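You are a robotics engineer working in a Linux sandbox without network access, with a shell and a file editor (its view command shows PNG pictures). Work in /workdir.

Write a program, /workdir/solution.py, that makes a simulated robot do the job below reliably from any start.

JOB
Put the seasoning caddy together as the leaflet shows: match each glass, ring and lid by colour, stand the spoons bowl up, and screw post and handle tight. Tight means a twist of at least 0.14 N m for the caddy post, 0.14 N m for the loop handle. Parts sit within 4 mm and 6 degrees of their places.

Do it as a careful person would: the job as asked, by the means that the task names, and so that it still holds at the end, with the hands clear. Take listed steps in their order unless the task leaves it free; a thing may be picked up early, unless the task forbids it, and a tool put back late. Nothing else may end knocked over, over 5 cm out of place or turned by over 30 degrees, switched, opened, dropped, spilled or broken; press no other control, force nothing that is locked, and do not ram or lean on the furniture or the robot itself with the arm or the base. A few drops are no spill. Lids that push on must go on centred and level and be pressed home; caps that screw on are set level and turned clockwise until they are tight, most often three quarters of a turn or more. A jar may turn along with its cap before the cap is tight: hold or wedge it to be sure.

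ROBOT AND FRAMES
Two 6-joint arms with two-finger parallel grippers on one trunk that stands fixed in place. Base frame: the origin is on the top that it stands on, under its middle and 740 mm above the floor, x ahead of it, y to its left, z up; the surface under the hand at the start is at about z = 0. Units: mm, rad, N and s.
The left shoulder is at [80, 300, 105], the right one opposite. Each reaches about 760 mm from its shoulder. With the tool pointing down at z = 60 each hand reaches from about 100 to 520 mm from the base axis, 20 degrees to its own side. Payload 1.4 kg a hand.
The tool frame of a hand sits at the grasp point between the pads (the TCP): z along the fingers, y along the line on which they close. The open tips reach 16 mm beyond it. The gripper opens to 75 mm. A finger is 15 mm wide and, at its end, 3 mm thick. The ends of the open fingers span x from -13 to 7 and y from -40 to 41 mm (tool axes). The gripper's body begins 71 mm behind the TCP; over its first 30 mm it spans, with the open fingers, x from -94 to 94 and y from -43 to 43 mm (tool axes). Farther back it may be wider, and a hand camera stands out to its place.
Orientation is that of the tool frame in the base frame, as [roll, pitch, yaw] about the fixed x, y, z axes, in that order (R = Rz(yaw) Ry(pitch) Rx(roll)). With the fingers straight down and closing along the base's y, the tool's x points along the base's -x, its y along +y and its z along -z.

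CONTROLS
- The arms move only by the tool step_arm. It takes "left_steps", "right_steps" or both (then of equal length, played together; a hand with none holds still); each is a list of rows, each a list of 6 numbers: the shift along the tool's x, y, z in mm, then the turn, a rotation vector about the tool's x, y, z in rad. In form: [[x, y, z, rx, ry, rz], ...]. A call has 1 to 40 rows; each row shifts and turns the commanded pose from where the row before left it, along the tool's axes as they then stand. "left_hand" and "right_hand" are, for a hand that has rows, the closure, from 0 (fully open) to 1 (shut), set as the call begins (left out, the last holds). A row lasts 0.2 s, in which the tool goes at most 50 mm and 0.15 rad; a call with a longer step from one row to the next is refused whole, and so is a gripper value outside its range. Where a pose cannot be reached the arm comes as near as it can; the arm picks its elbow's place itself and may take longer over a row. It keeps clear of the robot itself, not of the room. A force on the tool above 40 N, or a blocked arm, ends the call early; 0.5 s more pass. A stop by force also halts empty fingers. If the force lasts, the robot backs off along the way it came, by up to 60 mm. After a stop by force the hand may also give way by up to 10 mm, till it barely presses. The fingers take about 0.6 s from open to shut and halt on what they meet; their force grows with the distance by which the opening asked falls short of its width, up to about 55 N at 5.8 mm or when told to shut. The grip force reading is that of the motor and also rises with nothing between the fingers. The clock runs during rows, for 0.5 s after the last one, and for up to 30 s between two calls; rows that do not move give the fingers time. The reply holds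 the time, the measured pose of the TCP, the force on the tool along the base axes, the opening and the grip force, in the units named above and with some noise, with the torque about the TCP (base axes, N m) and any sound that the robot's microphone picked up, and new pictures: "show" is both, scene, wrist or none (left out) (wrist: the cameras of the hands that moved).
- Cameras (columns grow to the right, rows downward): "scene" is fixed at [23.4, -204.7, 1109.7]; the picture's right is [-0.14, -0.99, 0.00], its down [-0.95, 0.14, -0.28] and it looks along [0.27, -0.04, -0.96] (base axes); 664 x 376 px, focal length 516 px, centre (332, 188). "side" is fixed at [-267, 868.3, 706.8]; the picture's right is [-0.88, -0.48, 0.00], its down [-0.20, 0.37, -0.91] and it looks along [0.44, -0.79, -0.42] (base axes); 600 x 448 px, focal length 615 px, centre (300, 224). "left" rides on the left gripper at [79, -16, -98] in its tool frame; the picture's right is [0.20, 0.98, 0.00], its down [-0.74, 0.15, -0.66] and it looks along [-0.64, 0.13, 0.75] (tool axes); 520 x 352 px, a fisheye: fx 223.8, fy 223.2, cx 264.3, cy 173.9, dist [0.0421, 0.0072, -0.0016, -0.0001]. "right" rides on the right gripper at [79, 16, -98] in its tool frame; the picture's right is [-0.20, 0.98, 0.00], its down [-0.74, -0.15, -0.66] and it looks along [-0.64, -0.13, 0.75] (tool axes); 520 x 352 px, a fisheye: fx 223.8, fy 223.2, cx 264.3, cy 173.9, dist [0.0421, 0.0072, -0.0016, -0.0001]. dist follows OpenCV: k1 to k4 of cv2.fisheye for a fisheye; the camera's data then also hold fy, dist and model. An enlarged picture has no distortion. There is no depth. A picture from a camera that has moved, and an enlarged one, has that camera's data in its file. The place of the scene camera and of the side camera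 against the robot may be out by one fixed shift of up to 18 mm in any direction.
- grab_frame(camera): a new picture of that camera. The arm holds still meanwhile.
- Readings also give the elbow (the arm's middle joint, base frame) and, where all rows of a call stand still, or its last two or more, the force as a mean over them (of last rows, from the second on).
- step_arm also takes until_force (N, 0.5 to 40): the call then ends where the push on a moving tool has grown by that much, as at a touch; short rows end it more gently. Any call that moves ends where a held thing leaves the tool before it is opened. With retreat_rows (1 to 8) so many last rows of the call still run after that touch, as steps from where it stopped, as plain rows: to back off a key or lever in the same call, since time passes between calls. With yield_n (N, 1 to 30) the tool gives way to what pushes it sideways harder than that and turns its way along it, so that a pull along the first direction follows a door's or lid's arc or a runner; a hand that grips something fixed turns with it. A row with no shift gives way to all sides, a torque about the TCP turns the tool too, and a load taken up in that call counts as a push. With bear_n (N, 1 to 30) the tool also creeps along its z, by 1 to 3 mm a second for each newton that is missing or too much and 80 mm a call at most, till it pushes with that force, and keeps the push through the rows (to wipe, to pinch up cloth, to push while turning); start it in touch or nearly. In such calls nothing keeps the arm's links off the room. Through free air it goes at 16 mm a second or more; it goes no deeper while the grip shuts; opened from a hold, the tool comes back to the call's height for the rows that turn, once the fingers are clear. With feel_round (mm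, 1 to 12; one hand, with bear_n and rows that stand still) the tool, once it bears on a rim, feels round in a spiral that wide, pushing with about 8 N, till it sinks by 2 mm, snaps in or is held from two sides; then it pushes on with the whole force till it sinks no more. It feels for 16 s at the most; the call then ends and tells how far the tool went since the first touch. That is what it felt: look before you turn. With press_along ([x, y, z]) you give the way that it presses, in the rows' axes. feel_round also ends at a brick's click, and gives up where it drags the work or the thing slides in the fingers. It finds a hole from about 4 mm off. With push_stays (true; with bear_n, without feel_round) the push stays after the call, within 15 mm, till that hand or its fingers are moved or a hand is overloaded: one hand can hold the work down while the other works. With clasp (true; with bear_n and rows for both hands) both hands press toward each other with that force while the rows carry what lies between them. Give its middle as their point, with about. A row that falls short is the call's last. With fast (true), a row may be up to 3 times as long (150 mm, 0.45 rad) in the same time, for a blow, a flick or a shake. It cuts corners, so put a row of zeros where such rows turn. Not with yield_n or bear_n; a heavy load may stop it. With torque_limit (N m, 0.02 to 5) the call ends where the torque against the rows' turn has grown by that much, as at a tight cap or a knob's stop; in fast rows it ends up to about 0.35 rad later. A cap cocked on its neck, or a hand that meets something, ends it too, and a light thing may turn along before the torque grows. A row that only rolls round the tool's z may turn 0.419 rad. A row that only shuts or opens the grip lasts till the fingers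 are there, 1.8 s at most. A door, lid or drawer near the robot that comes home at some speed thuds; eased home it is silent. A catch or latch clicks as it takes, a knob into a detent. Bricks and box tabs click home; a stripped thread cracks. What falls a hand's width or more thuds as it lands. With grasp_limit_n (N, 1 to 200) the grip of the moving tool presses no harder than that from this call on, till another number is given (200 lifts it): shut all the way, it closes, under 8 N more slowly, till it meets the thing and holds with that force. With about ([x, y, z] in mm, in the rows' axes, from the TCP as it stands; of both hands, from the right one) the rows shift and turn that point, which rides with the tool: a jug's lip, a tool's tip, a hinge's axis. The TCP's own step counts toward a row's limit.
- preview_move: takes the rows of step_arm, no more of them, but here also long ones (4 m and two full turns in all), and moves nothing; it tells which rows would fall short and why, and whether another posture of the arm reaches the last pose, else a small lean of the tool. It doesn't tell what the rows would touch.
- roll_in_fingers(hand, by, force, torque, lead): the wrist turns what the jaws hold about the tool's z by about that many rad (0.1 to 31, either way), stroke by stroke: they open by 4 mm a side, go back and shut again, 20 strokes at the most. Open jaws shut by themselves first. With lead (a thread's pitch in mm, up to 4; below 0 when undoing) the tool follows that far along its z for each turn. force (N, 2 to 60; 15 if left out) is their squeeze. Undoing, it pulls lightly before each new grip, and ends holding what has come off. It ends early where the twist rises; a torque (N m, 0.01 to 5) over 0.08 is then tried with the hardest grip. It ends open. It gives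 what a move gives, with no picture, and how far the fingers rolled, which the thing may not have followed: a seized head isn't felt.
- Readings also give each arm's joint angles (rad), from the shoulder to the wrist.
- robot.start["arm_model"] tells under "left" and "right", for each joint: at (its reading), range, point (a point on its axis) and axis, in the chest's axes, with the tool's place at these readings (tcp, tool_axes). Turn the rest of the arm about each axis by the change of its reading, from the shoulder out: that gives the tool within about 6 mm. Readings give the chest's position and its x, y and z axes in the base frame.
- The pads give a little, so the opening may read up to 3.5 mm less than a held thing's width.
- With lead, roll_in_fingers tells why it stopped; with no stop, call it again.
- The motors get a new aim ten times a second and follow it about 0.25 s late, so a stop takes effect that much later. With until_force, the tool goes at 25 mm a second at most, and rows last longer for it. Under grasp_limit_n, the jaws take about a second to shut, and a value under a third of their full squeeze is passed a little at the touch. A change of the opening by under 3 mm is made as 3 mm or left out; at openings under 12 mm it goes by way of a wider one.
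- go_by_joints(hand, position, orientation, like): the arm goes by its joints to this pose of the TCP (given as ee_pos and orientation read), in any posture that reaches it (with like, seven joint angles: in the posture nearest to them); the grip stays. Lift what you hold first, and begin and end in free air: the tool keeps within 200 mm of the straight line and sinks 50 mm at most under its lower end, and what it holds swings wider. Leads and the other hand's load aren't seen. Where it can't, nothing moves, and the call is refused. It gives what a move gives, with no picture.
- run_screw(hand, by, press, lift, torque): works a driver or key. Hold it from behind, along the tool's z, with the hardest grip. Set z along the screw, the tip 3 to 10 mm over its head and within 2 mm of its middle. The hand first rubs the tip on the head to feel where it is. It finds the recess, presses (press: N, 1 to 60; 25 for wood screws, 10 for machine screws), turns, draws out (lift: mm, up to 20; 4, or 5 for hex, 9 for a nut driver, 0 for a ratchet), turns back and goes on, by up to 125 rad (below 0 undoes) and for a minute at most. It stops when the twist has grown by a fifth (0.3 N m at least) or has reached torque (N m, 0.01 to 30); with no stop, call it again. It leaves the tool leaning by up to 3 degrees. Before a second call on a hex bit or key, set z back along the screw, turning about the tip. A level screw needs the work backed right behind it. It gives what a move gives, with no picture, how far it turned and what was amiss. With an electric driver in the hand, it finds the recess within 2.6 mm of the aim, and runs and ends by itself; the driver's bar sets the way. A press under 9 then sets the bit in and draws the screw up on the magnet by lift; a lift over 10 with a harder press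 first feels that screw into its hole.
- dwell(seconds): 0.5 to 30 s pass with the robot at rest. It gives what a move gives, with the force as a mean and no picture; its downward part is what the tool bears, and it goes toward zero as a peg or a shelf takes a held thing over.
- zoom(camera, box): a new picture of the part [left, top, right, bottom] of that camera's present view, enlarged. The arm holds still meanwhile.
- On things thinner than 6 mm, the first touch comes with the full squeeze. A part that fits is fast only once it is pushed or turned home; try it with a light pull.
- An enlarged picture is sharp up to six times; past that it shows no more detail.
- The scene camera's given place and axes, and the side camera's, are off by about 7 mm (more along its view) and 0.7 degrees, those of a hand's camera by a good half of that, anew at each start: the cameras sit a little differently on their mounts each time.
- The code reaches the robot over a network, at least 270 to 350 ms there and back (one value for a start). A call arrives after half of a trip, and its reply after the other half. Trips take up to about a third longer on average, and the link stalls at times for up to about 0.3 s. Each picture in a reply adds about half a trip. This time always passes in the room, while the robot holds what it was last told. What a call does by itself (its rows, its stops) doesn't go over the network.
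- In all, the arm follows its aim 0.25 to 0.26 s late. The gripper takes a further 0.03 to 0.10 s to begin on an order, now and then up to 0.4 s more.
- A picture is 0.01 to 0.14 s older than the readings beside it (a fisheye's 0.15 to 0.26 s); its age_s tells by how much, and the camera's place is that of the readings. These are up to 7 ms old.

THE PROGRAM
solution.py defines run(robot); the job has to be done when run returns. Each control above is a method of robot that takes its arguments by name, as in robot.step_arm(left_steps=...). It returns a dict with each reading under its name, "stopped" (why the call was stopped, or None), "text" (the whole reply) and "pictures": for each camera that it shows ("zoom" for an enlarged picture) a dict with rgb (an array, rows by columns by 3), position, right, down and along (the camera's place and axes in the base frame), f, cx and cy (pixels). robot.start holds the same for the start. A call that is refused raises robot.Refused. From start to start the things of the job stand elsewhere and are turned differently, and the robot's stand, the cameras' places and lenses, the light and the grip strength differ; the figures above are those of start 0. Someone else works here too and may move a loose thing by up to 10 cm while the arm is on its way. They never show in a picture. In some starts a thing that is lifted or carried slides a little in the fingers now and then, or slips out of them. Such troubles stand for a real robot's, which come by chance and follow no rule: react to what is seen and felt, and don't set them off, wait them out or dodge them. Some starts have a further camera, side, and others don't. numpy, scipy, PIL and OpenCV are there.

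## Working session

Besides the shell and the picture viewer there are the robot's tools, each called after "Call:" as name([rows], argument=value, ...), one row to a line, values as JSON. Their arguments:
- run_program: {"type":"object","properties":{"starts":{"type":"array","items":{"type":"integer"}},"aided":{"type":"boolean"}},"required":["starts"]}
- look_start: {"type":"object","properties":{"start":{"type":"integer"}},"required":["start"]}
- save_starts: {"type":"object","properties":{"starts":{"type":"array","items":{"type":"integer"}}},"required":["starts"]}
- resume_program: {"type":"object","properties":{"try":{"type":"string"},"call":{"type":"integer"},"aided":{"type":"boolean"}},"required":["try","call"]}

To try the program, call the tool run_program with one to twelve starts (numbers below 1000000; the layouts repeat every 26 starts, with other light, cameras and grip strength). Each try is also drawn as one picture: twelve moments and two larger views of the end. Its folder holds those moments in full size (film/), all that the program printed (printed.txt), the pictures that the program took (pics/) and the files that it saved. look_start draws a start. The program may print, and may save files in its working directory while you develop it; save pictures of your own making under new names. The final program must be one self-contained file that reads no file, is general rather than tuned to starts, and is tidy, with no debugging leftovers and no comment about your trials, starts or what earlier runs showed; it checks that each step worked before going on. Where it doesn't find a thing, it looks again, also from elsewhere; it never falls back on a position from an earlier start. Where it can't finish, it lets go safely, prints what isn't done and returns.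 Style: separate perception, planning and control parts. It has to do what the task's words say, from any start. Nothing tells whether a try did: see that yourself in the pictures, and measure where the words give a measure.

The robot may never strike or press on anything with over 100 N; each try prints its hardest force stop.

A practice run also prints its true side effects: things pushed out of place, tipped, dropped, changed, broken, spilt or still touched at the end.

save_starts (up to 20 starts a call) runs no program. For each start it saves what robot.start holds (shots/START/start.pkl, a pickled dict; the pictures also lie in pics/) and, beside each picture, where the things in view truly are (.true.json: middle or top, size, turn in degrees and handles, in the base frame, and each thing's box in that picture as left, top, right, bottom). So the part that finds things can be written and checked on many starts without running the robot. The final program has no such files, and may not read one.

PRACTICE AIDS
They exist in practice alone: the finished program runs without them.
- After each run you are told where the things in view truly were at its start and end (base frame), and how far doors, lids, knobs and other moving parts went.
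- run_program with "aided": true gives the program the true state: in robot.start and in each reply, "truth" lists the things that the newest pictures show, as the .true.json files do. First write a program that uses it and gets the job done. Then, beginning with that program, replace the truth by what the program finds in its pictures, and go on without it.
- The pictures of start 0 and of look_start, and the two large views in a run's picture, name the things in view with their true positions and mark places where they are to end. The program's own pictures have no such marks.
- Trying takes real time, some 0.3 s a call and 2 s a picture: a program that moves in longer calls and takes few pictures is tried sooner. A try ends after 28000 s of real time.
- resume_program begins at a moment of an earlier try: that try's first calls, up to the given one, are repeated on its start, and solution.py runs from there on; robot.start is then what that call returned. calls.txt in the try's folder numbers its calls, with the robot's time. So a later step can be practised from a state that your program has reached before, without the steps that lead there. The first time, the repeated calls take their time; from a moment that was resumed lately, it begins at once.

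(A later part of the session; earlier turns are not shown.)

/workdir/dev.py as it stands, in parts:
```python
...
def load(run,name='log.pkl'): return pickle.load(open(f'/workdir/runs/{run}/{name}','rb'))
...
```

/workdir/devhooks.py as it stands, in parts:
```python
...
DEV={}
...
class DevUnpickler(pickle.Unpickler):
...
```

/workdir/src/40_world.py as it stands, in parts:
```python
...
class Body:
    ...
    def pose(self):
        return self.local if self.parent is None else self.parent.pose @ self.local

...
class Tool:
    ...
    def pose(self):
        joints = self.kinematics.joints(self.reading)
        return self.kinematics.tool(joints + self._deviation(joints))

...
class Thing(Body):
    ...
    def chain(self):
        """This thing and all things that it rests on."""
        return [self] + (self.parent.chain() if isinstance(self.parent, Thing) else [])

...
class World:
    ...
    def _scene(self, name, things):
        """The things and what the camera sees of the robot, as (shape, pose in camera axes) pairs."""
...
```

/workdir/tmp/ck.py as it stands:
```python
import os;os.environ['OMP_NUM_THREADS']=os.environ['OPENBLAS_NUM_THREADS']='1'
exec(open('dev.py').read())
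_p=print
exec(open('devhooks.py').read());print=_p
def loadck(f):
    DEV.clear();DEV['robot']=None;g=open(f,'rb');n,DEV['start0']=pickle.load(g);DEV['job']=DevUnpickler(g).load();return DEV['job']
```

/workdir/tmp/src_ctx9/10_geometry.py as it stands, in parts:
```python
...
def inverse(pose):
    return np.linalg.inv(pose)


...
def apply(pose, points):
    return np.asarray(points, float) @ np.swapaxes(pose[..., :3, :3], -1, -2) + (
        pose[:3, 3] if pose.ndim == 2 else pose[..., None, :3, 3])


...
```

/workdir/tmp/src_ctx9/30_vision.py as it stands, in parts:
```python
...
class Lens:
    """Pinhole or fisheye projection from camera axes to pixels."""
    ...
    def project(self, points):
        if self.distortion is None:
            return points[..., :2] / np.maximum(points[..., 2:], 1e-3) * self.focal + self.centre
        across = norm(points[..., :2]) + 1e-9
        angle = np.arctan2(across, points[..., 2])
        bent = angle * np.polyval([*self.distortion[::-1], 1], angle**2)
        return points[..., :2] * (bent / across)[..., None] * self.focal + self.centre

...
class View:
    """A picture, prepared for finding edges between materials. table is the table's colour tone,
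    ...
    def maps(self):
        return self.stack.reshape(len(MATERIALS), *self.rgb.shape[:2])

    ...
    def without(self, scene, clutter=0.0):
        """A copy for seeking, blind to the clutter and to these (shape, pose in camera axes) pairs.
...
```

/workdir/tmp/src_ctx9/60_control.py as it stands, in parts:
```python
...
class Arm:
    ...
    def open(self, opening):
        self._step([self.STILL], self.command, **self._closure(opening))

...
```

View /workdir/tmp/m.png

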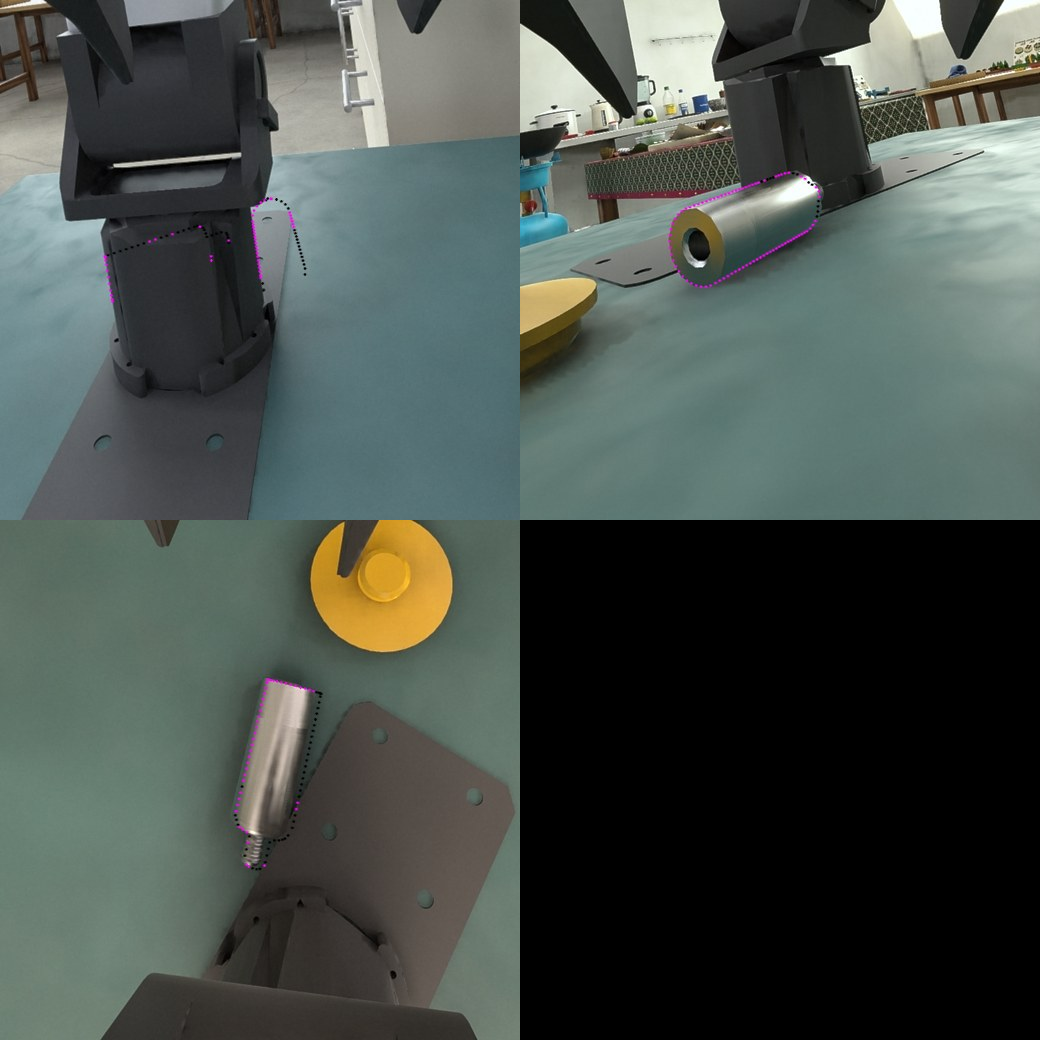

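View /workdir/tmp/m2.png

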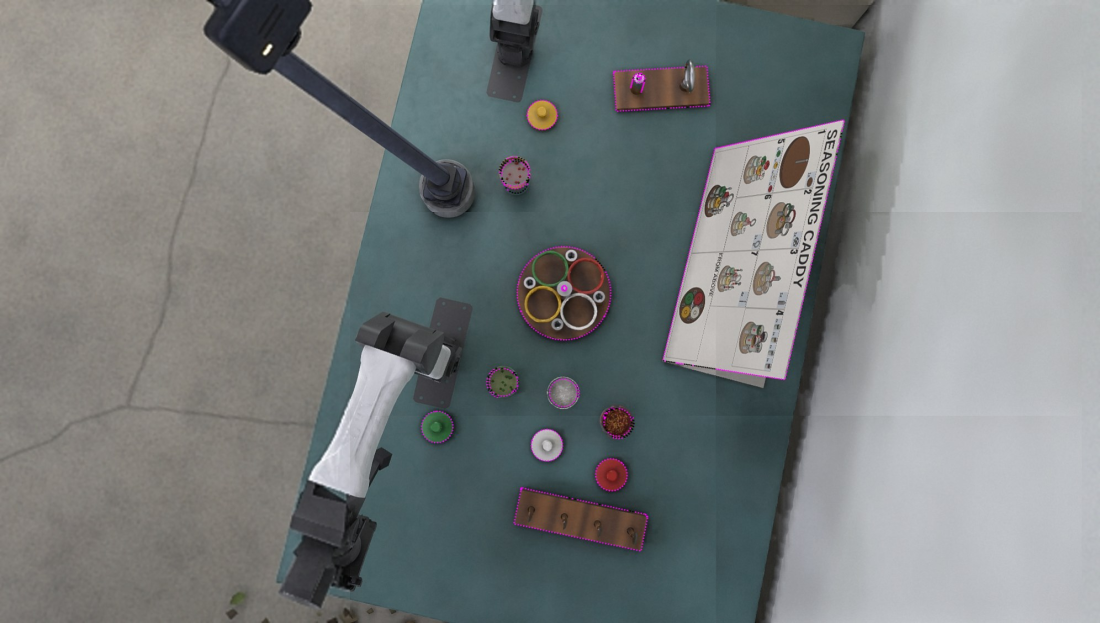

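```bash
cd /workdir; grep -A400 "DROPPED spoon 3" runs/029_start32/log.txt | grep -E "spoon 3|rack|^pick|^Trouble|checkpoint|spoon [12]: NO" | cut -c1-250 | sed 's/ d \[.*slant/ slant/' | head -64
```

```text
DROPPED spoon 3 at [ 436.32 -409.91  124.42] 2 58
== checkpoint dropped spoon 3 at call 662, clock 1609.8, real 2112
Trouble: dropped on purpose.
   [675] measure scene spoon rack: ok q 0.93 slant 0.1 
   [675] search scene spoon 3: ok q 0.23 0.33 0.64 0.29 0.00 0.07 0.35 0.47 0.14 0.00 0.00 0.00 0.00 c [0.31 0.29 0.25 0.12 0.08 0.04 0.08 0.06 0.04 0.04 0.09 0.04] a [0.92 0.79 0.85 0.84 0.86 0.86 0.94 0.88 0.94 0.93 0.95 0.9 ] d [ 9.1 -4.5  1.7] [-
   [678] search right spoon 3: NO q 0.00 0.00 0.01 0.00 0.08 0.01 0.06 0.01 0.03 0.10 c [0.   0.46 0.56 0.5  0.02 0.34 0.66 0.47 0.66 0.65] a [0.2  0.71 0.39 0.47 0.33 0.03 0.2  0.73 0.04 0.12] slant 0.0 T[ 443 
   [678] measure right spoon 3: NO q 0.33 0.39 slant 0.0 T[ 443 -417   63] y-45 t4 err[-21.5  -3.9  26.2]
   [679] search right spoon 3: NO q 0.00 0.13 0.02 0.09 0.03 0.00 0.00 0.00 0.07 0.21 0.16 0.00 0.00 0.02 0.27 0.22 0.29 0.30 0.00 0.00 c [0.65 0.49 0.59 0.64 0.62 0.01 0.62 0.01 0.62 0.18 0.49 0.66 0.2  0.5  0.67 0.65 0.64 0.67] a [0.42 0.43 0.27 0.
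   [681] search right spoon 3: NO q 0.29 0.19 0.31 0.10 0.06 0.21 0.19 0.16 0.22 0.08 0.00 0.32 0.30 0.18 0.01 0.08 0.20 0.07 0.00 0.00 0.03 0.04 c [0.52 0.44 0.37 0.64 0.49 0.85 0.02 0.58 0.65 0.98 0.02 0.53 0.49 0.53 0.62 0.43 0.77 0.08 0.91 0.01 0
   [681] measure right spoon 3: NO q 0.14 0.20 slant 0.0 T[ 443 -417   63] y-45 t4 err[-21.5  -3.9  26.2]
   [682] search right spoon 3: ok q 0.57 0.00 0.11 0.00 0.03 0.09 0.00 0.25 0.00 0.25 0.14 0.33 0.39 c [0.46 0.63 0.21 0.61 0.6  0.48 0.88 0.02 0.94 0.01 0.63 0.02] a [0.66 0.28 0.22 0.36 0.34 0.27 0.02 0.36 0.   0.31 0.85 0.56] d [ -7.7  -9.8 -11.5]
   [684] measure right spoon 3: NO q 0.45 0.46 slant 7.1 T[ 443 -417   63] y-45 t4 err[-14.2  30.5  -8.2]
   [685] search right spoon 3: ok q 0.18 0.34 0.52 0.00 0.21 0.31 0.32 0.40 0.41 0.33 0.46 0.17 0.37 0.35 0.13 0.15 0.23 0.57 0.17 0.25 0.20 0.38 0.36 0.10 0.11 0.13 c [0.57 0.43 0.65 0.64 0.22 0.38 0.81 0.95 0.52 0.4  0.33 0.07 0.52 0.65 0.52 0.37 0
   [687] measure right spoon 3: ok q 0.60 0.65 slant 20.0 T[ 443 -417   63] y-45 t4 err[-10.1 -13.4  -1.5]
pick spoon 2 right [ 0  0 65] 8.7 299 25 7.8
   [690] measure right spoon rack: ok q 0.90 slant 0.1 
   [692] measure right spoon rack: ok q 0.89 slant 0.1 
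== checkpoint 13 spoon 3 at call 710, clock 1736.2, real 2275
pick spoon 1 right [ 0  0 65] 8.7 299 15 7.3
   [713] measure right spoon rack: ok q 0.89 slant 0.2 
   [715] measure right spoon rack: ok q 0.90 slant 0.2 
== checkpoint 14 spoon 3 at call 772, clock 1889.2, real 2494
pick spoon 3 right [ 0  0 52] 8.7 323 0 16.4
   [775] measure right spoon 3: NO q 0.32 0.48 slant 20.3 T[ 443 -417   63] y-45 t4 err[-10.  -13.7  -0.7]
Trouble: the spoon 3 is not seen where it should be.
   [787] measure scene spoon rack: ok q 0.93 slant 0.2 
   [787] search scene spoon 3: ok q 0.24 0.29 0.60 0.27 0.05 0.07 0.00 0.00 0.00 0.00 0.25 0.15 c [0.17 0.25 0.26 0.14 0.05 0.06 0.08 0.08 0.09 0.04 0.12 0.03] a [0.9  0.79 0.94 0.84 0.93 0.77 0.95 0.   0.81 0.82 0.   0.92] d [10.3 -5.9  1.1] [-0.5 -
   [790] search right spoon 3: NO q 0.02 0.02 0.00 0.03 0.01 0.07 0.00 0.01 0.00 0.02 0.00 0.01 0.10 c [0.01 0.47 0.02 0.47 0.62 0.03 0.57 0.01 0.03 0.46 0.47 0.57 0.64] a [0.18 0.64 0.41 0.71 0.5  0.23 0.6  0.49 0.45 0.65 0.7  0.05 0.1 ] d [-10.4   
   [790] measure right spoon 3: NO q 0.29 0.42 slant 0.0 T[ 443 -417   63] y-45 t4 err[-22.1  -3.6  26. ]
   [791] search right spoon 3: NO q 0.30 0.12 0.24 0.00 0.03 0.03 0.05 0.03 0.07 0.30 0.33 0.29 0.27 0.10 0.19 0.00 0.00 0.00 0.00 0.00 0.44 0.31 0.31 0.34 c [0.03 0.38 0.03 0.61 0.62 0.01 0.57 0.01 0.56 0.6  0.03 0.08 0.45 0.06 0.65 0.65 0.67 0.66 0
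   [793] search right spoon 3: NO q 0.32 0.00 0.06 0.13 0.20 0.15 0.06 0.06 0.12 0.20 0.00 0.00 0.34 0.29 0.06 0.11 0.20 0.03 0.17 0.21 0.06 0.08 0.13 0.15 c [0.57 0.36 0.18 0.01 0.7  0.2  0.54 0.63 0.86 0.02 0.98 0.02 0.57 0.56 0.23 0.01 0.67 0.48 0
   [793] measure right spoon 3: NO q 0.17 0.04 slant 0.0 T[ 443 -417   63] y-45 t4 err[-22.1  -3.6  26. ]
   [794] search right spoon 3: NO q 0.46 0.27 0.12 0.15 0.11 0.14 0.14 0.11 0.12 0.25 0.00 0.19 0.47 0.00 0.19 0.07 0.19 0.08 0.08 c [0.56 0.46 0.63 0.43 0.66 0.55 0.52 0.45 0.89 0.01 0.98 0.02 0.55 0.12 0.   0.64 0.57 0.57 0.33] a [0.6  0.55 0.19 0.
   [796] search right spoon 3: ok q 0.33 0.71 0.00 0.00 0.24 0.36 0.34 0.38 0.45 0.45 0.41 0.12 0.04 0.54 0.57 0.32 0.34 c [0.81 0.8  0.47 0.66 0.6  0.48 0.74 0.75 0.29 0.63 0.98 0.31] a [0.45 0.66 0.43 0.37 0.8  0.91 0.89 0.93 0.19 0.22 0.89 0.9 ] d
pick spoon 3 right [ 0  0 65] 8.7 293 40 8.0
   [799] measure right spoon 3: NO q 0.46 0.44 slant 12.5 T[ 443 -417   63] y-45 t4 err[-11.  -19.4  -5.3]
Trouble: the spoon 3 is not seen where it should be.
   [810] measure scene spoon rack: ok q 0.94 slant 0.2 
   [810] search scene spoon 3: ok q 0.23 0.56 0.25 0.34 0.00 0.00 0.03 0.00 0.00 0.00 0.00 0.22 c [0.24 0.26 0.18 0.07 0.15 0.04 0.07 0.04 0.09 0.04 0.   0.05] a [0.76 0.94 0.9  0.91 0.87 0.9  0.95 0.94 0.95 0.89 0.83 0.95] d [ 9.7 -5.4  1.6] [-0.7 -
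   [813] search right spoon 3: NO q 0.01 0.00 0.01 0.01 0.01 0.02 0.03 0.00 0.02 0.01 0.08 c [0.56 0.06 0.51 0.62 0.55 0.02 0.55 0.06 0.54 0.62 0.64] a [0.65 0.49 0.69 0.48 0.54 0.43 0.62 0.25 0.68 0.03 0.1 ] d [-6.6  3.8  2. ] [-0.  -3.8  0. ] m1 sl
   [813] measure right spoon 3: NO q 0.35 0.48 slant 0.0 T[ 443 -417   63] y-45 t4 err[-22.4  -3.3  26. ]
   [814] search right spoon 3: NO q 0.00 0.23 0.11 0.25 0.00 0.00 0.02 0.03 0.13 0.33 0.34 0.00 0.23 0.11 0.00 0.00 0.00 0.27 0.27 0.29 0.31 0.33 0.35 0.25 c [0.65 0.04 0.39 0.02 0.62 0.01 0.58 0.02 0.64 0.58 0.65 0.05 0.39 0.65 0.63 0.67 0.61 0.64 0
   [816] search right spoon 3: NO q 0.34 0.30 0.00 0.10 0.23 0.18 0.09 0.09 0.12 0.12 0.16 0.17 0.34 0.07 0.06 0.32 0.09 0.05 0.06 0.04 0.12 0.12 0.21 0.00 c [0.55 0.57 0.36 0.15 0.7  0.2  0.54 0.65 0.86 0.02 0.77 0.12 0.55 0.14 0.15 0.57 0.72 0.47 0
   [816] measure right spoon 3: NO q 0.16 0.04 slant 0.0 T[ 443 -417   63] y-45 t4 err[-22.4  -3.3  26. ]
   [817] search right spoon 3: ok q 0.57 0.20 0.05 0.29 0.11 0.15 0.15 0.10 0.11 0.25 0.00 0.25 c [0.55 0.34 0.63 0.64 0.61 0.51 0.5  0.55 0.88 0.02 0.93 0.01] a [0.68 0.69 0.16 0.41 0.35 0.4  0.44 0.49 0.12 0.3  0.   0.32] d [ -9.9 -13.6  -4.2] [ 6.
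   [819] measure right spoon 3: ok q 0.63 0.55 slant 23.6 T[ 443 -417   63] y-45 t4 err[-21.    9.5   6.3]
pick spoon 3 right [ 0  0 52] 8.7 285 0 13.9
   [822] measure right spoon 3: NO q 0.15 0.31 slant 23.6 T[ 443 -417   63] y-45 t4 err[-21.    9.5   6.3]
Trouble: the spoon 3 is not seen where it should be.
   [834] measure scene spoon rack: ok q 0.97 slant 0.2 
   [834] search scene spoon 3: ok q 0.60 0.27 0.34 0.30 0.00 0.00 0.00 0.00 0.38 0.46 0.36 0.34 0.32 0.50 0.12 c [0.26 0.27 0.25 0.13 0.09 0.04 0.04 0.04 0.07 0.04 0.   0.04] a [0.85 0.91 0.79 0.83 0.93 0.91 0.93 0.95 0.94 0.94 0.93 0.  ] d [ 8.3 -5.
   [837] search right spoon 3: NO q 0.07 0.01 0.02 0.09 0.01 0.08 0.01 0.03 0.00 0.02 0.00 0.12 c [0.   0.05 0.58 0.63 0.62 0.04 0.61 0.01 0.02 0.57 0.67 0.65] a [0.14 0.36 0.63 0.09 0.39 0.09 0.54 0.35 0.2  0.64 0.02 0.11] d [ 0.5 -0.2  1.5] [ 0.1 -
   [837] measure right spoon 3: ok q 0.52 0.47 slant 0.0 T[ 443 -417   63] y-45 t4 err[-24.3  -2.5  26. ]
   [839] measure right spoon 3: NO q 0.08 0.28 slant 0.0 T[ 443 -417   63] y-45 t4 err[-24.3  -2.5  26. ]
   [840] search right spoon 3: NO q 0.24 0.09 0.25 0.11 0.42 0.42 0.24 0.35 0.35 0.30 0.30 0.17 0.30 0.30 0.32 0.23 0.10 0.24 0.44 0.40 0.25 0.35 0.35 0.30 0.30 0.19 0.30 0.28 c [0.47 0.65 0.66 0.61 0.52 0.88 0.81 0.86 0.77 0.34 0.66 0.47 0.66 0.62 0
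   [840] measure right spoon 3: NO q 0.07 0.28 slant 0.0 T[ 443 -417   63] y-45 t4 err[-24.3  -2.5  26. ]
   [841] search right spoon 3: ok q 0.45 0.12 0.22 0.43 0.37 0.37 0.29 0.31 0.56 0.58 0.30 0.26 0.28 0.26 0.38 0.40 c [0.62 0.62 0.62 0.61 0.85 0.77 0.59 0.76 0.85 0.82] a [0.54 0.23 0.23 0.42 0.48 0.57 0.59 0.51 0.47 0.52] d [-0.1  0.3  0.7] [ 0.3  
pick spoon 3 right [ 0  0 36] 8.7 295 20 31.9
   [844] measure right spoon 3: ok q 0.57 0.74 slant 88.5 T[ 443 -417   63] y-45 t4 err[127.2  66.2 -59.8]
   [846] measure right spoon 3: NO q 0.10 0.13 slant 88.5 T[ 443 -417   63] y-45 t4 err[127.2  66.2 -59.8]
Trouble: the spoon 3 is not seen where it should be.
   [857] measure scene spoon rack: ok q 0.93 slant 0.2 
   [857] search scene spoon 3: NO q 0.05 0.00 0.03 0.05 0.00 0.00 0.00 0.00 0.00 0.00 0.03 0.00 0.48 0.24 0.40 0.35 0.31 0.36 0.42 0.46 0.39 0.46 0.26 0.25 0.44 0.46 0.26 0.30 0.62 0.68 0.23 c [0.8  0.87 0.88 0.87 0.64 0.6  0.92 0.   0.86 0.   0.87 0
   [860] search right spoon 3: NO q 0.30 0.29 0.22 0.09 0.11 0.31 0.31 0.21 0.29 0.29 0.21 0.31 0.30 0.22 0.11 0.09 c [0.91 0.79 0.95 0.97 0.91 0.8  0.91 0.8  0.91 0.8  0.99 0.97] a [0.12 0.12 0.24 0.23 0.12 0.14 0.12 0.12 0.12 0.14 0.26 0.23] d [8.6
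```

```bash
cd /workdir; for s in 27 31; do grep -B7 -A3 "Trouble: the right arm was stopped: out" runs/029_start$s/log.txt | cut -c1-200; echo; done; grep -B6 -A12 "Trouble: the right arm was stopped: stopped" runs/029_start31/log.txt | grep -v "measure scene.*ok" | cut -c1-200;  grep -B5 "Trouble: the spoon 3 is not seen" runs/029_start31/log.txt | cut -c1-200; grep -B5 "Trouble: the spoon 4 is not seen" runs/029_start27/log.txt | cut -c1-200; grep -B5 -E "Trouble: the (post|ring frame) is not seen" runs/029_start32/log.txt | cut -c1-200
```

```text
   [351] TEXT stopped in row 8 (right hand): the force on the tool changed by as much as was asked; the commanded pose now lies on the row's line, as far along as the tool got
   [352] measure right red glass: ok q 0.73 d [-0. -0.  0.] [-0.  -0.1  0.1] m0 slant 0.6 T[255  75  39] y160 t2 err[18.6  6.5  3.7]
offset [3.65 1.17 4.71] slant 0.6 force [0.0, 1.0, 0.0]
   [356] measure right red glass: ok q 0.42 0.29 d [ 0.2  3.3 -2.6] [-3.2  3.7  0. ] m15 slant 3.5 T[257  74  38] y160 t0 err[16.5  7.4  2.5]
offset [3.85 3.71 2.55] slant 3.5 force [-0.5, -0.3, 0.1]
pick red glass right [ 0  0 58] 54 61 25 3.5
   [357] TEXT right hand out of reach, approached as far as the arm can: row 20 (row 20: joint 4 at its end (1 is at the shoulder); short by 7.0 mm and 0.07 rad)
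Trouble: the right arm was stopped: out of reach.
   [367] measure scene foot: ok q 0.95 d [-0.4  0.1  2.6] [ 0.1  0.8 -0. ] m1 slant 0.3 T[ 256 -143   40] y-59 t0 err[19.2  6.6  0. ]
   [367] measure scene spoon rack: ok q 0.96 d [ 0.5 -0.5 -4.1] [ 0.6 -0.   0. ] m1 slant 0.1 
   [367] measure scene stand: ok q 0.93 d [ 0.3  0.9 -2.7] [ 0.1  0.1 -0.1] m0 slant 0.1 

   [191] measure right red glass: ok q 0.76 d [-0.2 -0.1 -0.1] [ 0.  -0.1  0.1] m0 slant 0.2 T[284 113  38] y-100 t0 err[-12.4   8.8   0.1]
offset [1.57 1.94 0.06] slant 0.2 force [-0.9, -0.8, -0.3]
   [194] measure right red glass: ok q 0.86 d [0.7 1.9 2.5] [-0.6 -0.8  0. ] m4 slant 0.7 T[284 113  38] y-100 t0 err[-12.7  10.    1.5]
offset [0.92 3.24 1.52] slant 0.7 force [1.1, 0.5, -1.7]
pick red glass right [ 0  0 58] 54 63 20 3.7
   [197] measure right red glass: ok q 0.87 d [ 0.4 -2.5 -0.9] [ 0.3 -0.2 -0. ] m2 slant 0.9 T[284 113  38] y-100 t0 err[-13.4   9.4   0.8]
   [198] TEXT right hand out of reach, approached as far as the arm can: row 1 (row 1: joint 4 at its end (1 is at the shoulder); short by 4.0 mm and 0.017 rad)
Trouble: the right arm was stopped: out of reach.
   [209] measure scene foot: ok q 0.90 d [ 0.1 -0.6  0.4] [ 1.3  1.2 -0. ] m3 slant 0.3 T[ 325 -124   40] y-114 t0 err[-1.3 12.6 -0. ]
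   [209] measure scene spoon rack: ok q 0.97 d [ 0.3 -1.6 -3.8] [0.2 1.3 0. ] m2 slant 0.0 
   [209] measure scene stand: ok q 0.80 d [ 1.4  0.4 -2.2] [0.  0.2 0.1] m1 slant 0.0 

   [234] measure right white glass: ok q 0.89 d [-0.6 -2.2  1.7] [-0.  -0.3 -0.1] m6 slant 0.1 T[ 318 -291   38] y-88 t0 err[ 2.2 11.2  0.1]
   [236] measure right white glass: ok q 0.70 d [-0.4  0.1  0.5] [-0.1 -0.1 -0. ] m1 slant 0.1 T[ 318 -291   38] y-88 t0 err[ 2.  11.3  0.1]
grip error [-0.9  -0.07  1.05 -0.   -0.01 -0.  ]
width 54.8 34.2
   [241] measure right white glass: ok q 0.69 d [-0.2 -0.1 -1.3] [-0.2 -0.1 -0. ] m1 slant 0.8 T[ 316 -291   77] y-88 t1 err[ 3.2 11.   0. ]
   [242] TEXT stopped in row 14 (right hand): the held thing left the tool; the commanded pose is now the measured one
Trouble: the right arm was stopped: stopped in row 14 (right hand): the held thing left the tool; the commanded pose is now the measured one.
   [253] search scene white glass: ok q 0.27 0.27 0.24 0.26 0.97 0.95 0.39 0.41 0.23 0.34 0.35 0.27 0.24 0.37 0.35 0.36 0.41 0.97 0.97 c [0.79 0.79 0.78 0.79 0.81 0.72 0.72 0.4  0.6  0.37 0.72 0.81] a
   [256] search right white glass: ok q 0.16 0.18 0.16 0.16 0.83 0.83 0.19 0.14 0.18 0.20 0.83 0.83 0.15 0.13 c [0.61 0.61 0.61 0.33 0.9  0.75 0.74 0.73 0.76 0.9  0.64 0.62] a [0.54 0.55 0.54 0.53 0.9
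   [258] measure right white glass: ok q 0.77 d [ 2.2 -0.3 -0.5] [-0.6 -0.4  0. ] m1 slant 87.1 T[ 384 -264   27] y-162 t88 err[ 3.1 15.2 -0.9]
   [777] measure left green lid: ok q 0.86 d [-0.   0.   0.3] [ 0.1 -0.1 -0. ] m0 slant 0.8 T[293 -88 100] y-108 t0 err[-2.5  9.6 -0.2]
   [777] measure left yellow lid: ok q 0.75 d [-0.  -0.1  0.1] [ 0.  0. -0.] m0 slant 0.7 T[ 291 -154  100] y-111 t0 err[ 0.6  9.7 -0.5]
   [777] measure left ring frame: ok q 0.82 d [0. 0. 0.] [0.1 0.  0.1] m0 slant 0.6 T[ 325 -123   42] y-93 t0 err[-2.1 11.3 -0.1]
   [777] measure left foot: ok q 0.95 d [-0.2  0.3  0.3] [0. 0. 0.] m1 slant 0.6 T[ 325 -124   40] y-114 t0 err[-1.5 12.  -0.1]
   [777] measure left spoon 3: NO q 0.37 0.42 d [2.8 2.2 0.6] [ -2.8  -7.4 -11. ] m5 slant 0.6 T[ 260 -121   78] y-119 t0 err[-0.8  9.6 -0.1]
Trouble: the spoon 3 is not seen where it should be.
   [615] search scene spoon 4: NO q 0.80 0.28 0.54 0.38 0.03 0.00 0.04 0.05 0.03 0.61 0.59 0.10 0.29 0.28 0.24 0.21 0.17 0.56 0.15 0.09 0.12 0.14 0.19 0.12 0.07 0.00 c [0.43 0.22 0.15 0.25 0.04 0.04 0
   [618] search right spoon 4: ok q 0.55 0.67 0.45 0.43 0.43 0.35 0.35 0.35 0.35 0.41 0.43 0.09 0.02 0.37 0.33 0.43 0.43 c [0.7  0.54 0.63 0.77 0.74 0.77 0.74 0.52 0.01 0.76 0.78] a [0.77 0.68 0.78 0.
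   [620] measure right spoon 4: ok q 0.75 0.80 d [15.2 -2.2  4.5] [-11.5   6.9  10.1] m4 slant 12.9 T[ 466 -517   90] y-85 t0 err[31.3 12.  -4.7]
pick spoon 4 right [ 0  0 65] 8.7 305 30 9.0
   [623] measure right spoon 4: NO q 0.21 0.24 d [ 0.9 -1.2  1.3] [-0.1 -0.1  2.4] m0 slant 12.9 T[ 466 -517   90] y-85 t0 err[31.3 12.  -4.7]
Trouble: the spoon 4 is not seen where it should be.
   [39] search scene ring frame: ok q 0.90 0.23 0.24 0.22 c [0.81 0.22 0.3  0.28] a [0.75 0.7  0.72 0.72] d [ 1.2 -0.3 -6.1] [-0.  -0.1  1.5] m0 slant 0.0 T[442 187  26] y-92 t0 err[  5.  -13.4  -0. ]
   [42] search left ring frame: ok q 0.87 0.87 c [0.76 0.76] a [0.83 0.83] d [-31.  -19.3   0.2] [-0.  -0.1 28.5] m35 slant 0.0 T[442 187  26] y-92 t0 err[  1.3 -14.5   0. ]
   [44] measure left ring frame: ok q 0.92 d [-0.5 -1.8 -0.1] [-0.4 -0.   0.1] m1 slant 0.0 T[442 187  26] y-92 t0 err[  0.2 -15.    0. ]
pick ring frame left [ 0.  0. 44.] 27 -79 20 8.0
   [47] measure left ring frame: NO q 0.04 0.04 d [ 1.8 13.2  2.1] [ 0.4 -0.8 -9.2] m8 slant 0.0 T[498 193  26] y-92 t0 err[-55.8 -21.    0. ]
Trouble: the ring frame is not seen where it should be.
--
   [111] search scene post: ok q 0.37 0.37 0.23 0.25 0.58 0.58 0.60 0.58 0.44 0.58 0.43 0.48 0.29 0.29 0.36 0.56 0.32 0.23 0.57 0.58 c [0.74 0.66 0.11 0.11 0.69 0.73 0.73 0.58 0.47 0.72 0.49 0.73] a [
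   [114] search left post: ok q 0.21 0.20 0.06 0.68 0.70 0.61 0.63 0.66 0.71 0.64 0.64 0.52 0.64 0.71 0.70 0.71 0.71 0.39 0.64 c [0.57 0.57 0.25 0.68 0.76 0.65 0.76 0.77 0.68 0.69 0.76] a [0.76 0.76 0
   [116] measure left post: ok q 0.50 0.52 d [-1.9  1.3 -0.1] [-3.6  1.1 -0.1] m2 slant 88.2 T[364 258  11] y114 t90 err[ 9.2 -1.5 -0.9]
pick post left [ 0  0 32] 22 22 -5 7.3
   [119] measure left post: NO q 0.29 0.36 d [-2.   2.2 -1.7] [-0.8 -0.7  0.1] m1 slant 88.2 T[364 258  11] y114 t90 err[ 9.2 -1.5 -0.9]
Trouble: the post is not seen where it should be.
```

```bash
cd /workdir; cat > tmp/t17.py <<'EOF'
exec(open('tmp/ck.py').read())
f='runs/029_start27/search_0150_post.pkl'
DEV.clear();DEV['robot']=None;g=open(f,'rb');n,DEV['start0']=pickle.load(g);job=DEV['job']=DevUnpickler(g).load();m=pickle.load(g);w=job.world;th=w.post
v=View(cv2.imdecode(m['png'],1),Lens(**m['lens']),m['table'],w.cameras[m['name']].pose[2,:3])
known=[o for o in w.things if o.sure and th not in o.chain()]
fr=v.without(w._scene('scene',known),w.clutter)
im=v.rgb.copy();im[...,0]=np.clip(im[...,0]*.5+fr.maps[MIRROR]*200,0,255);im[...,2]=np.clip(im[...,2]*.6+w.clutter*100,0,255)
for p in ([94,365,11],[60,300,0]):
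    px=v.lens.project(apply(inverse(w.cameras['scene'].pose),[p]))[0];cv2.circle(im,tuple(int(x) for x in px),25,(255,255,0),1)
cv2.imwrite('tmp/m.png',im[:700,500:1500,::-1])
EOF
python3 tmp/t17.py
```

```text
(no output)
```

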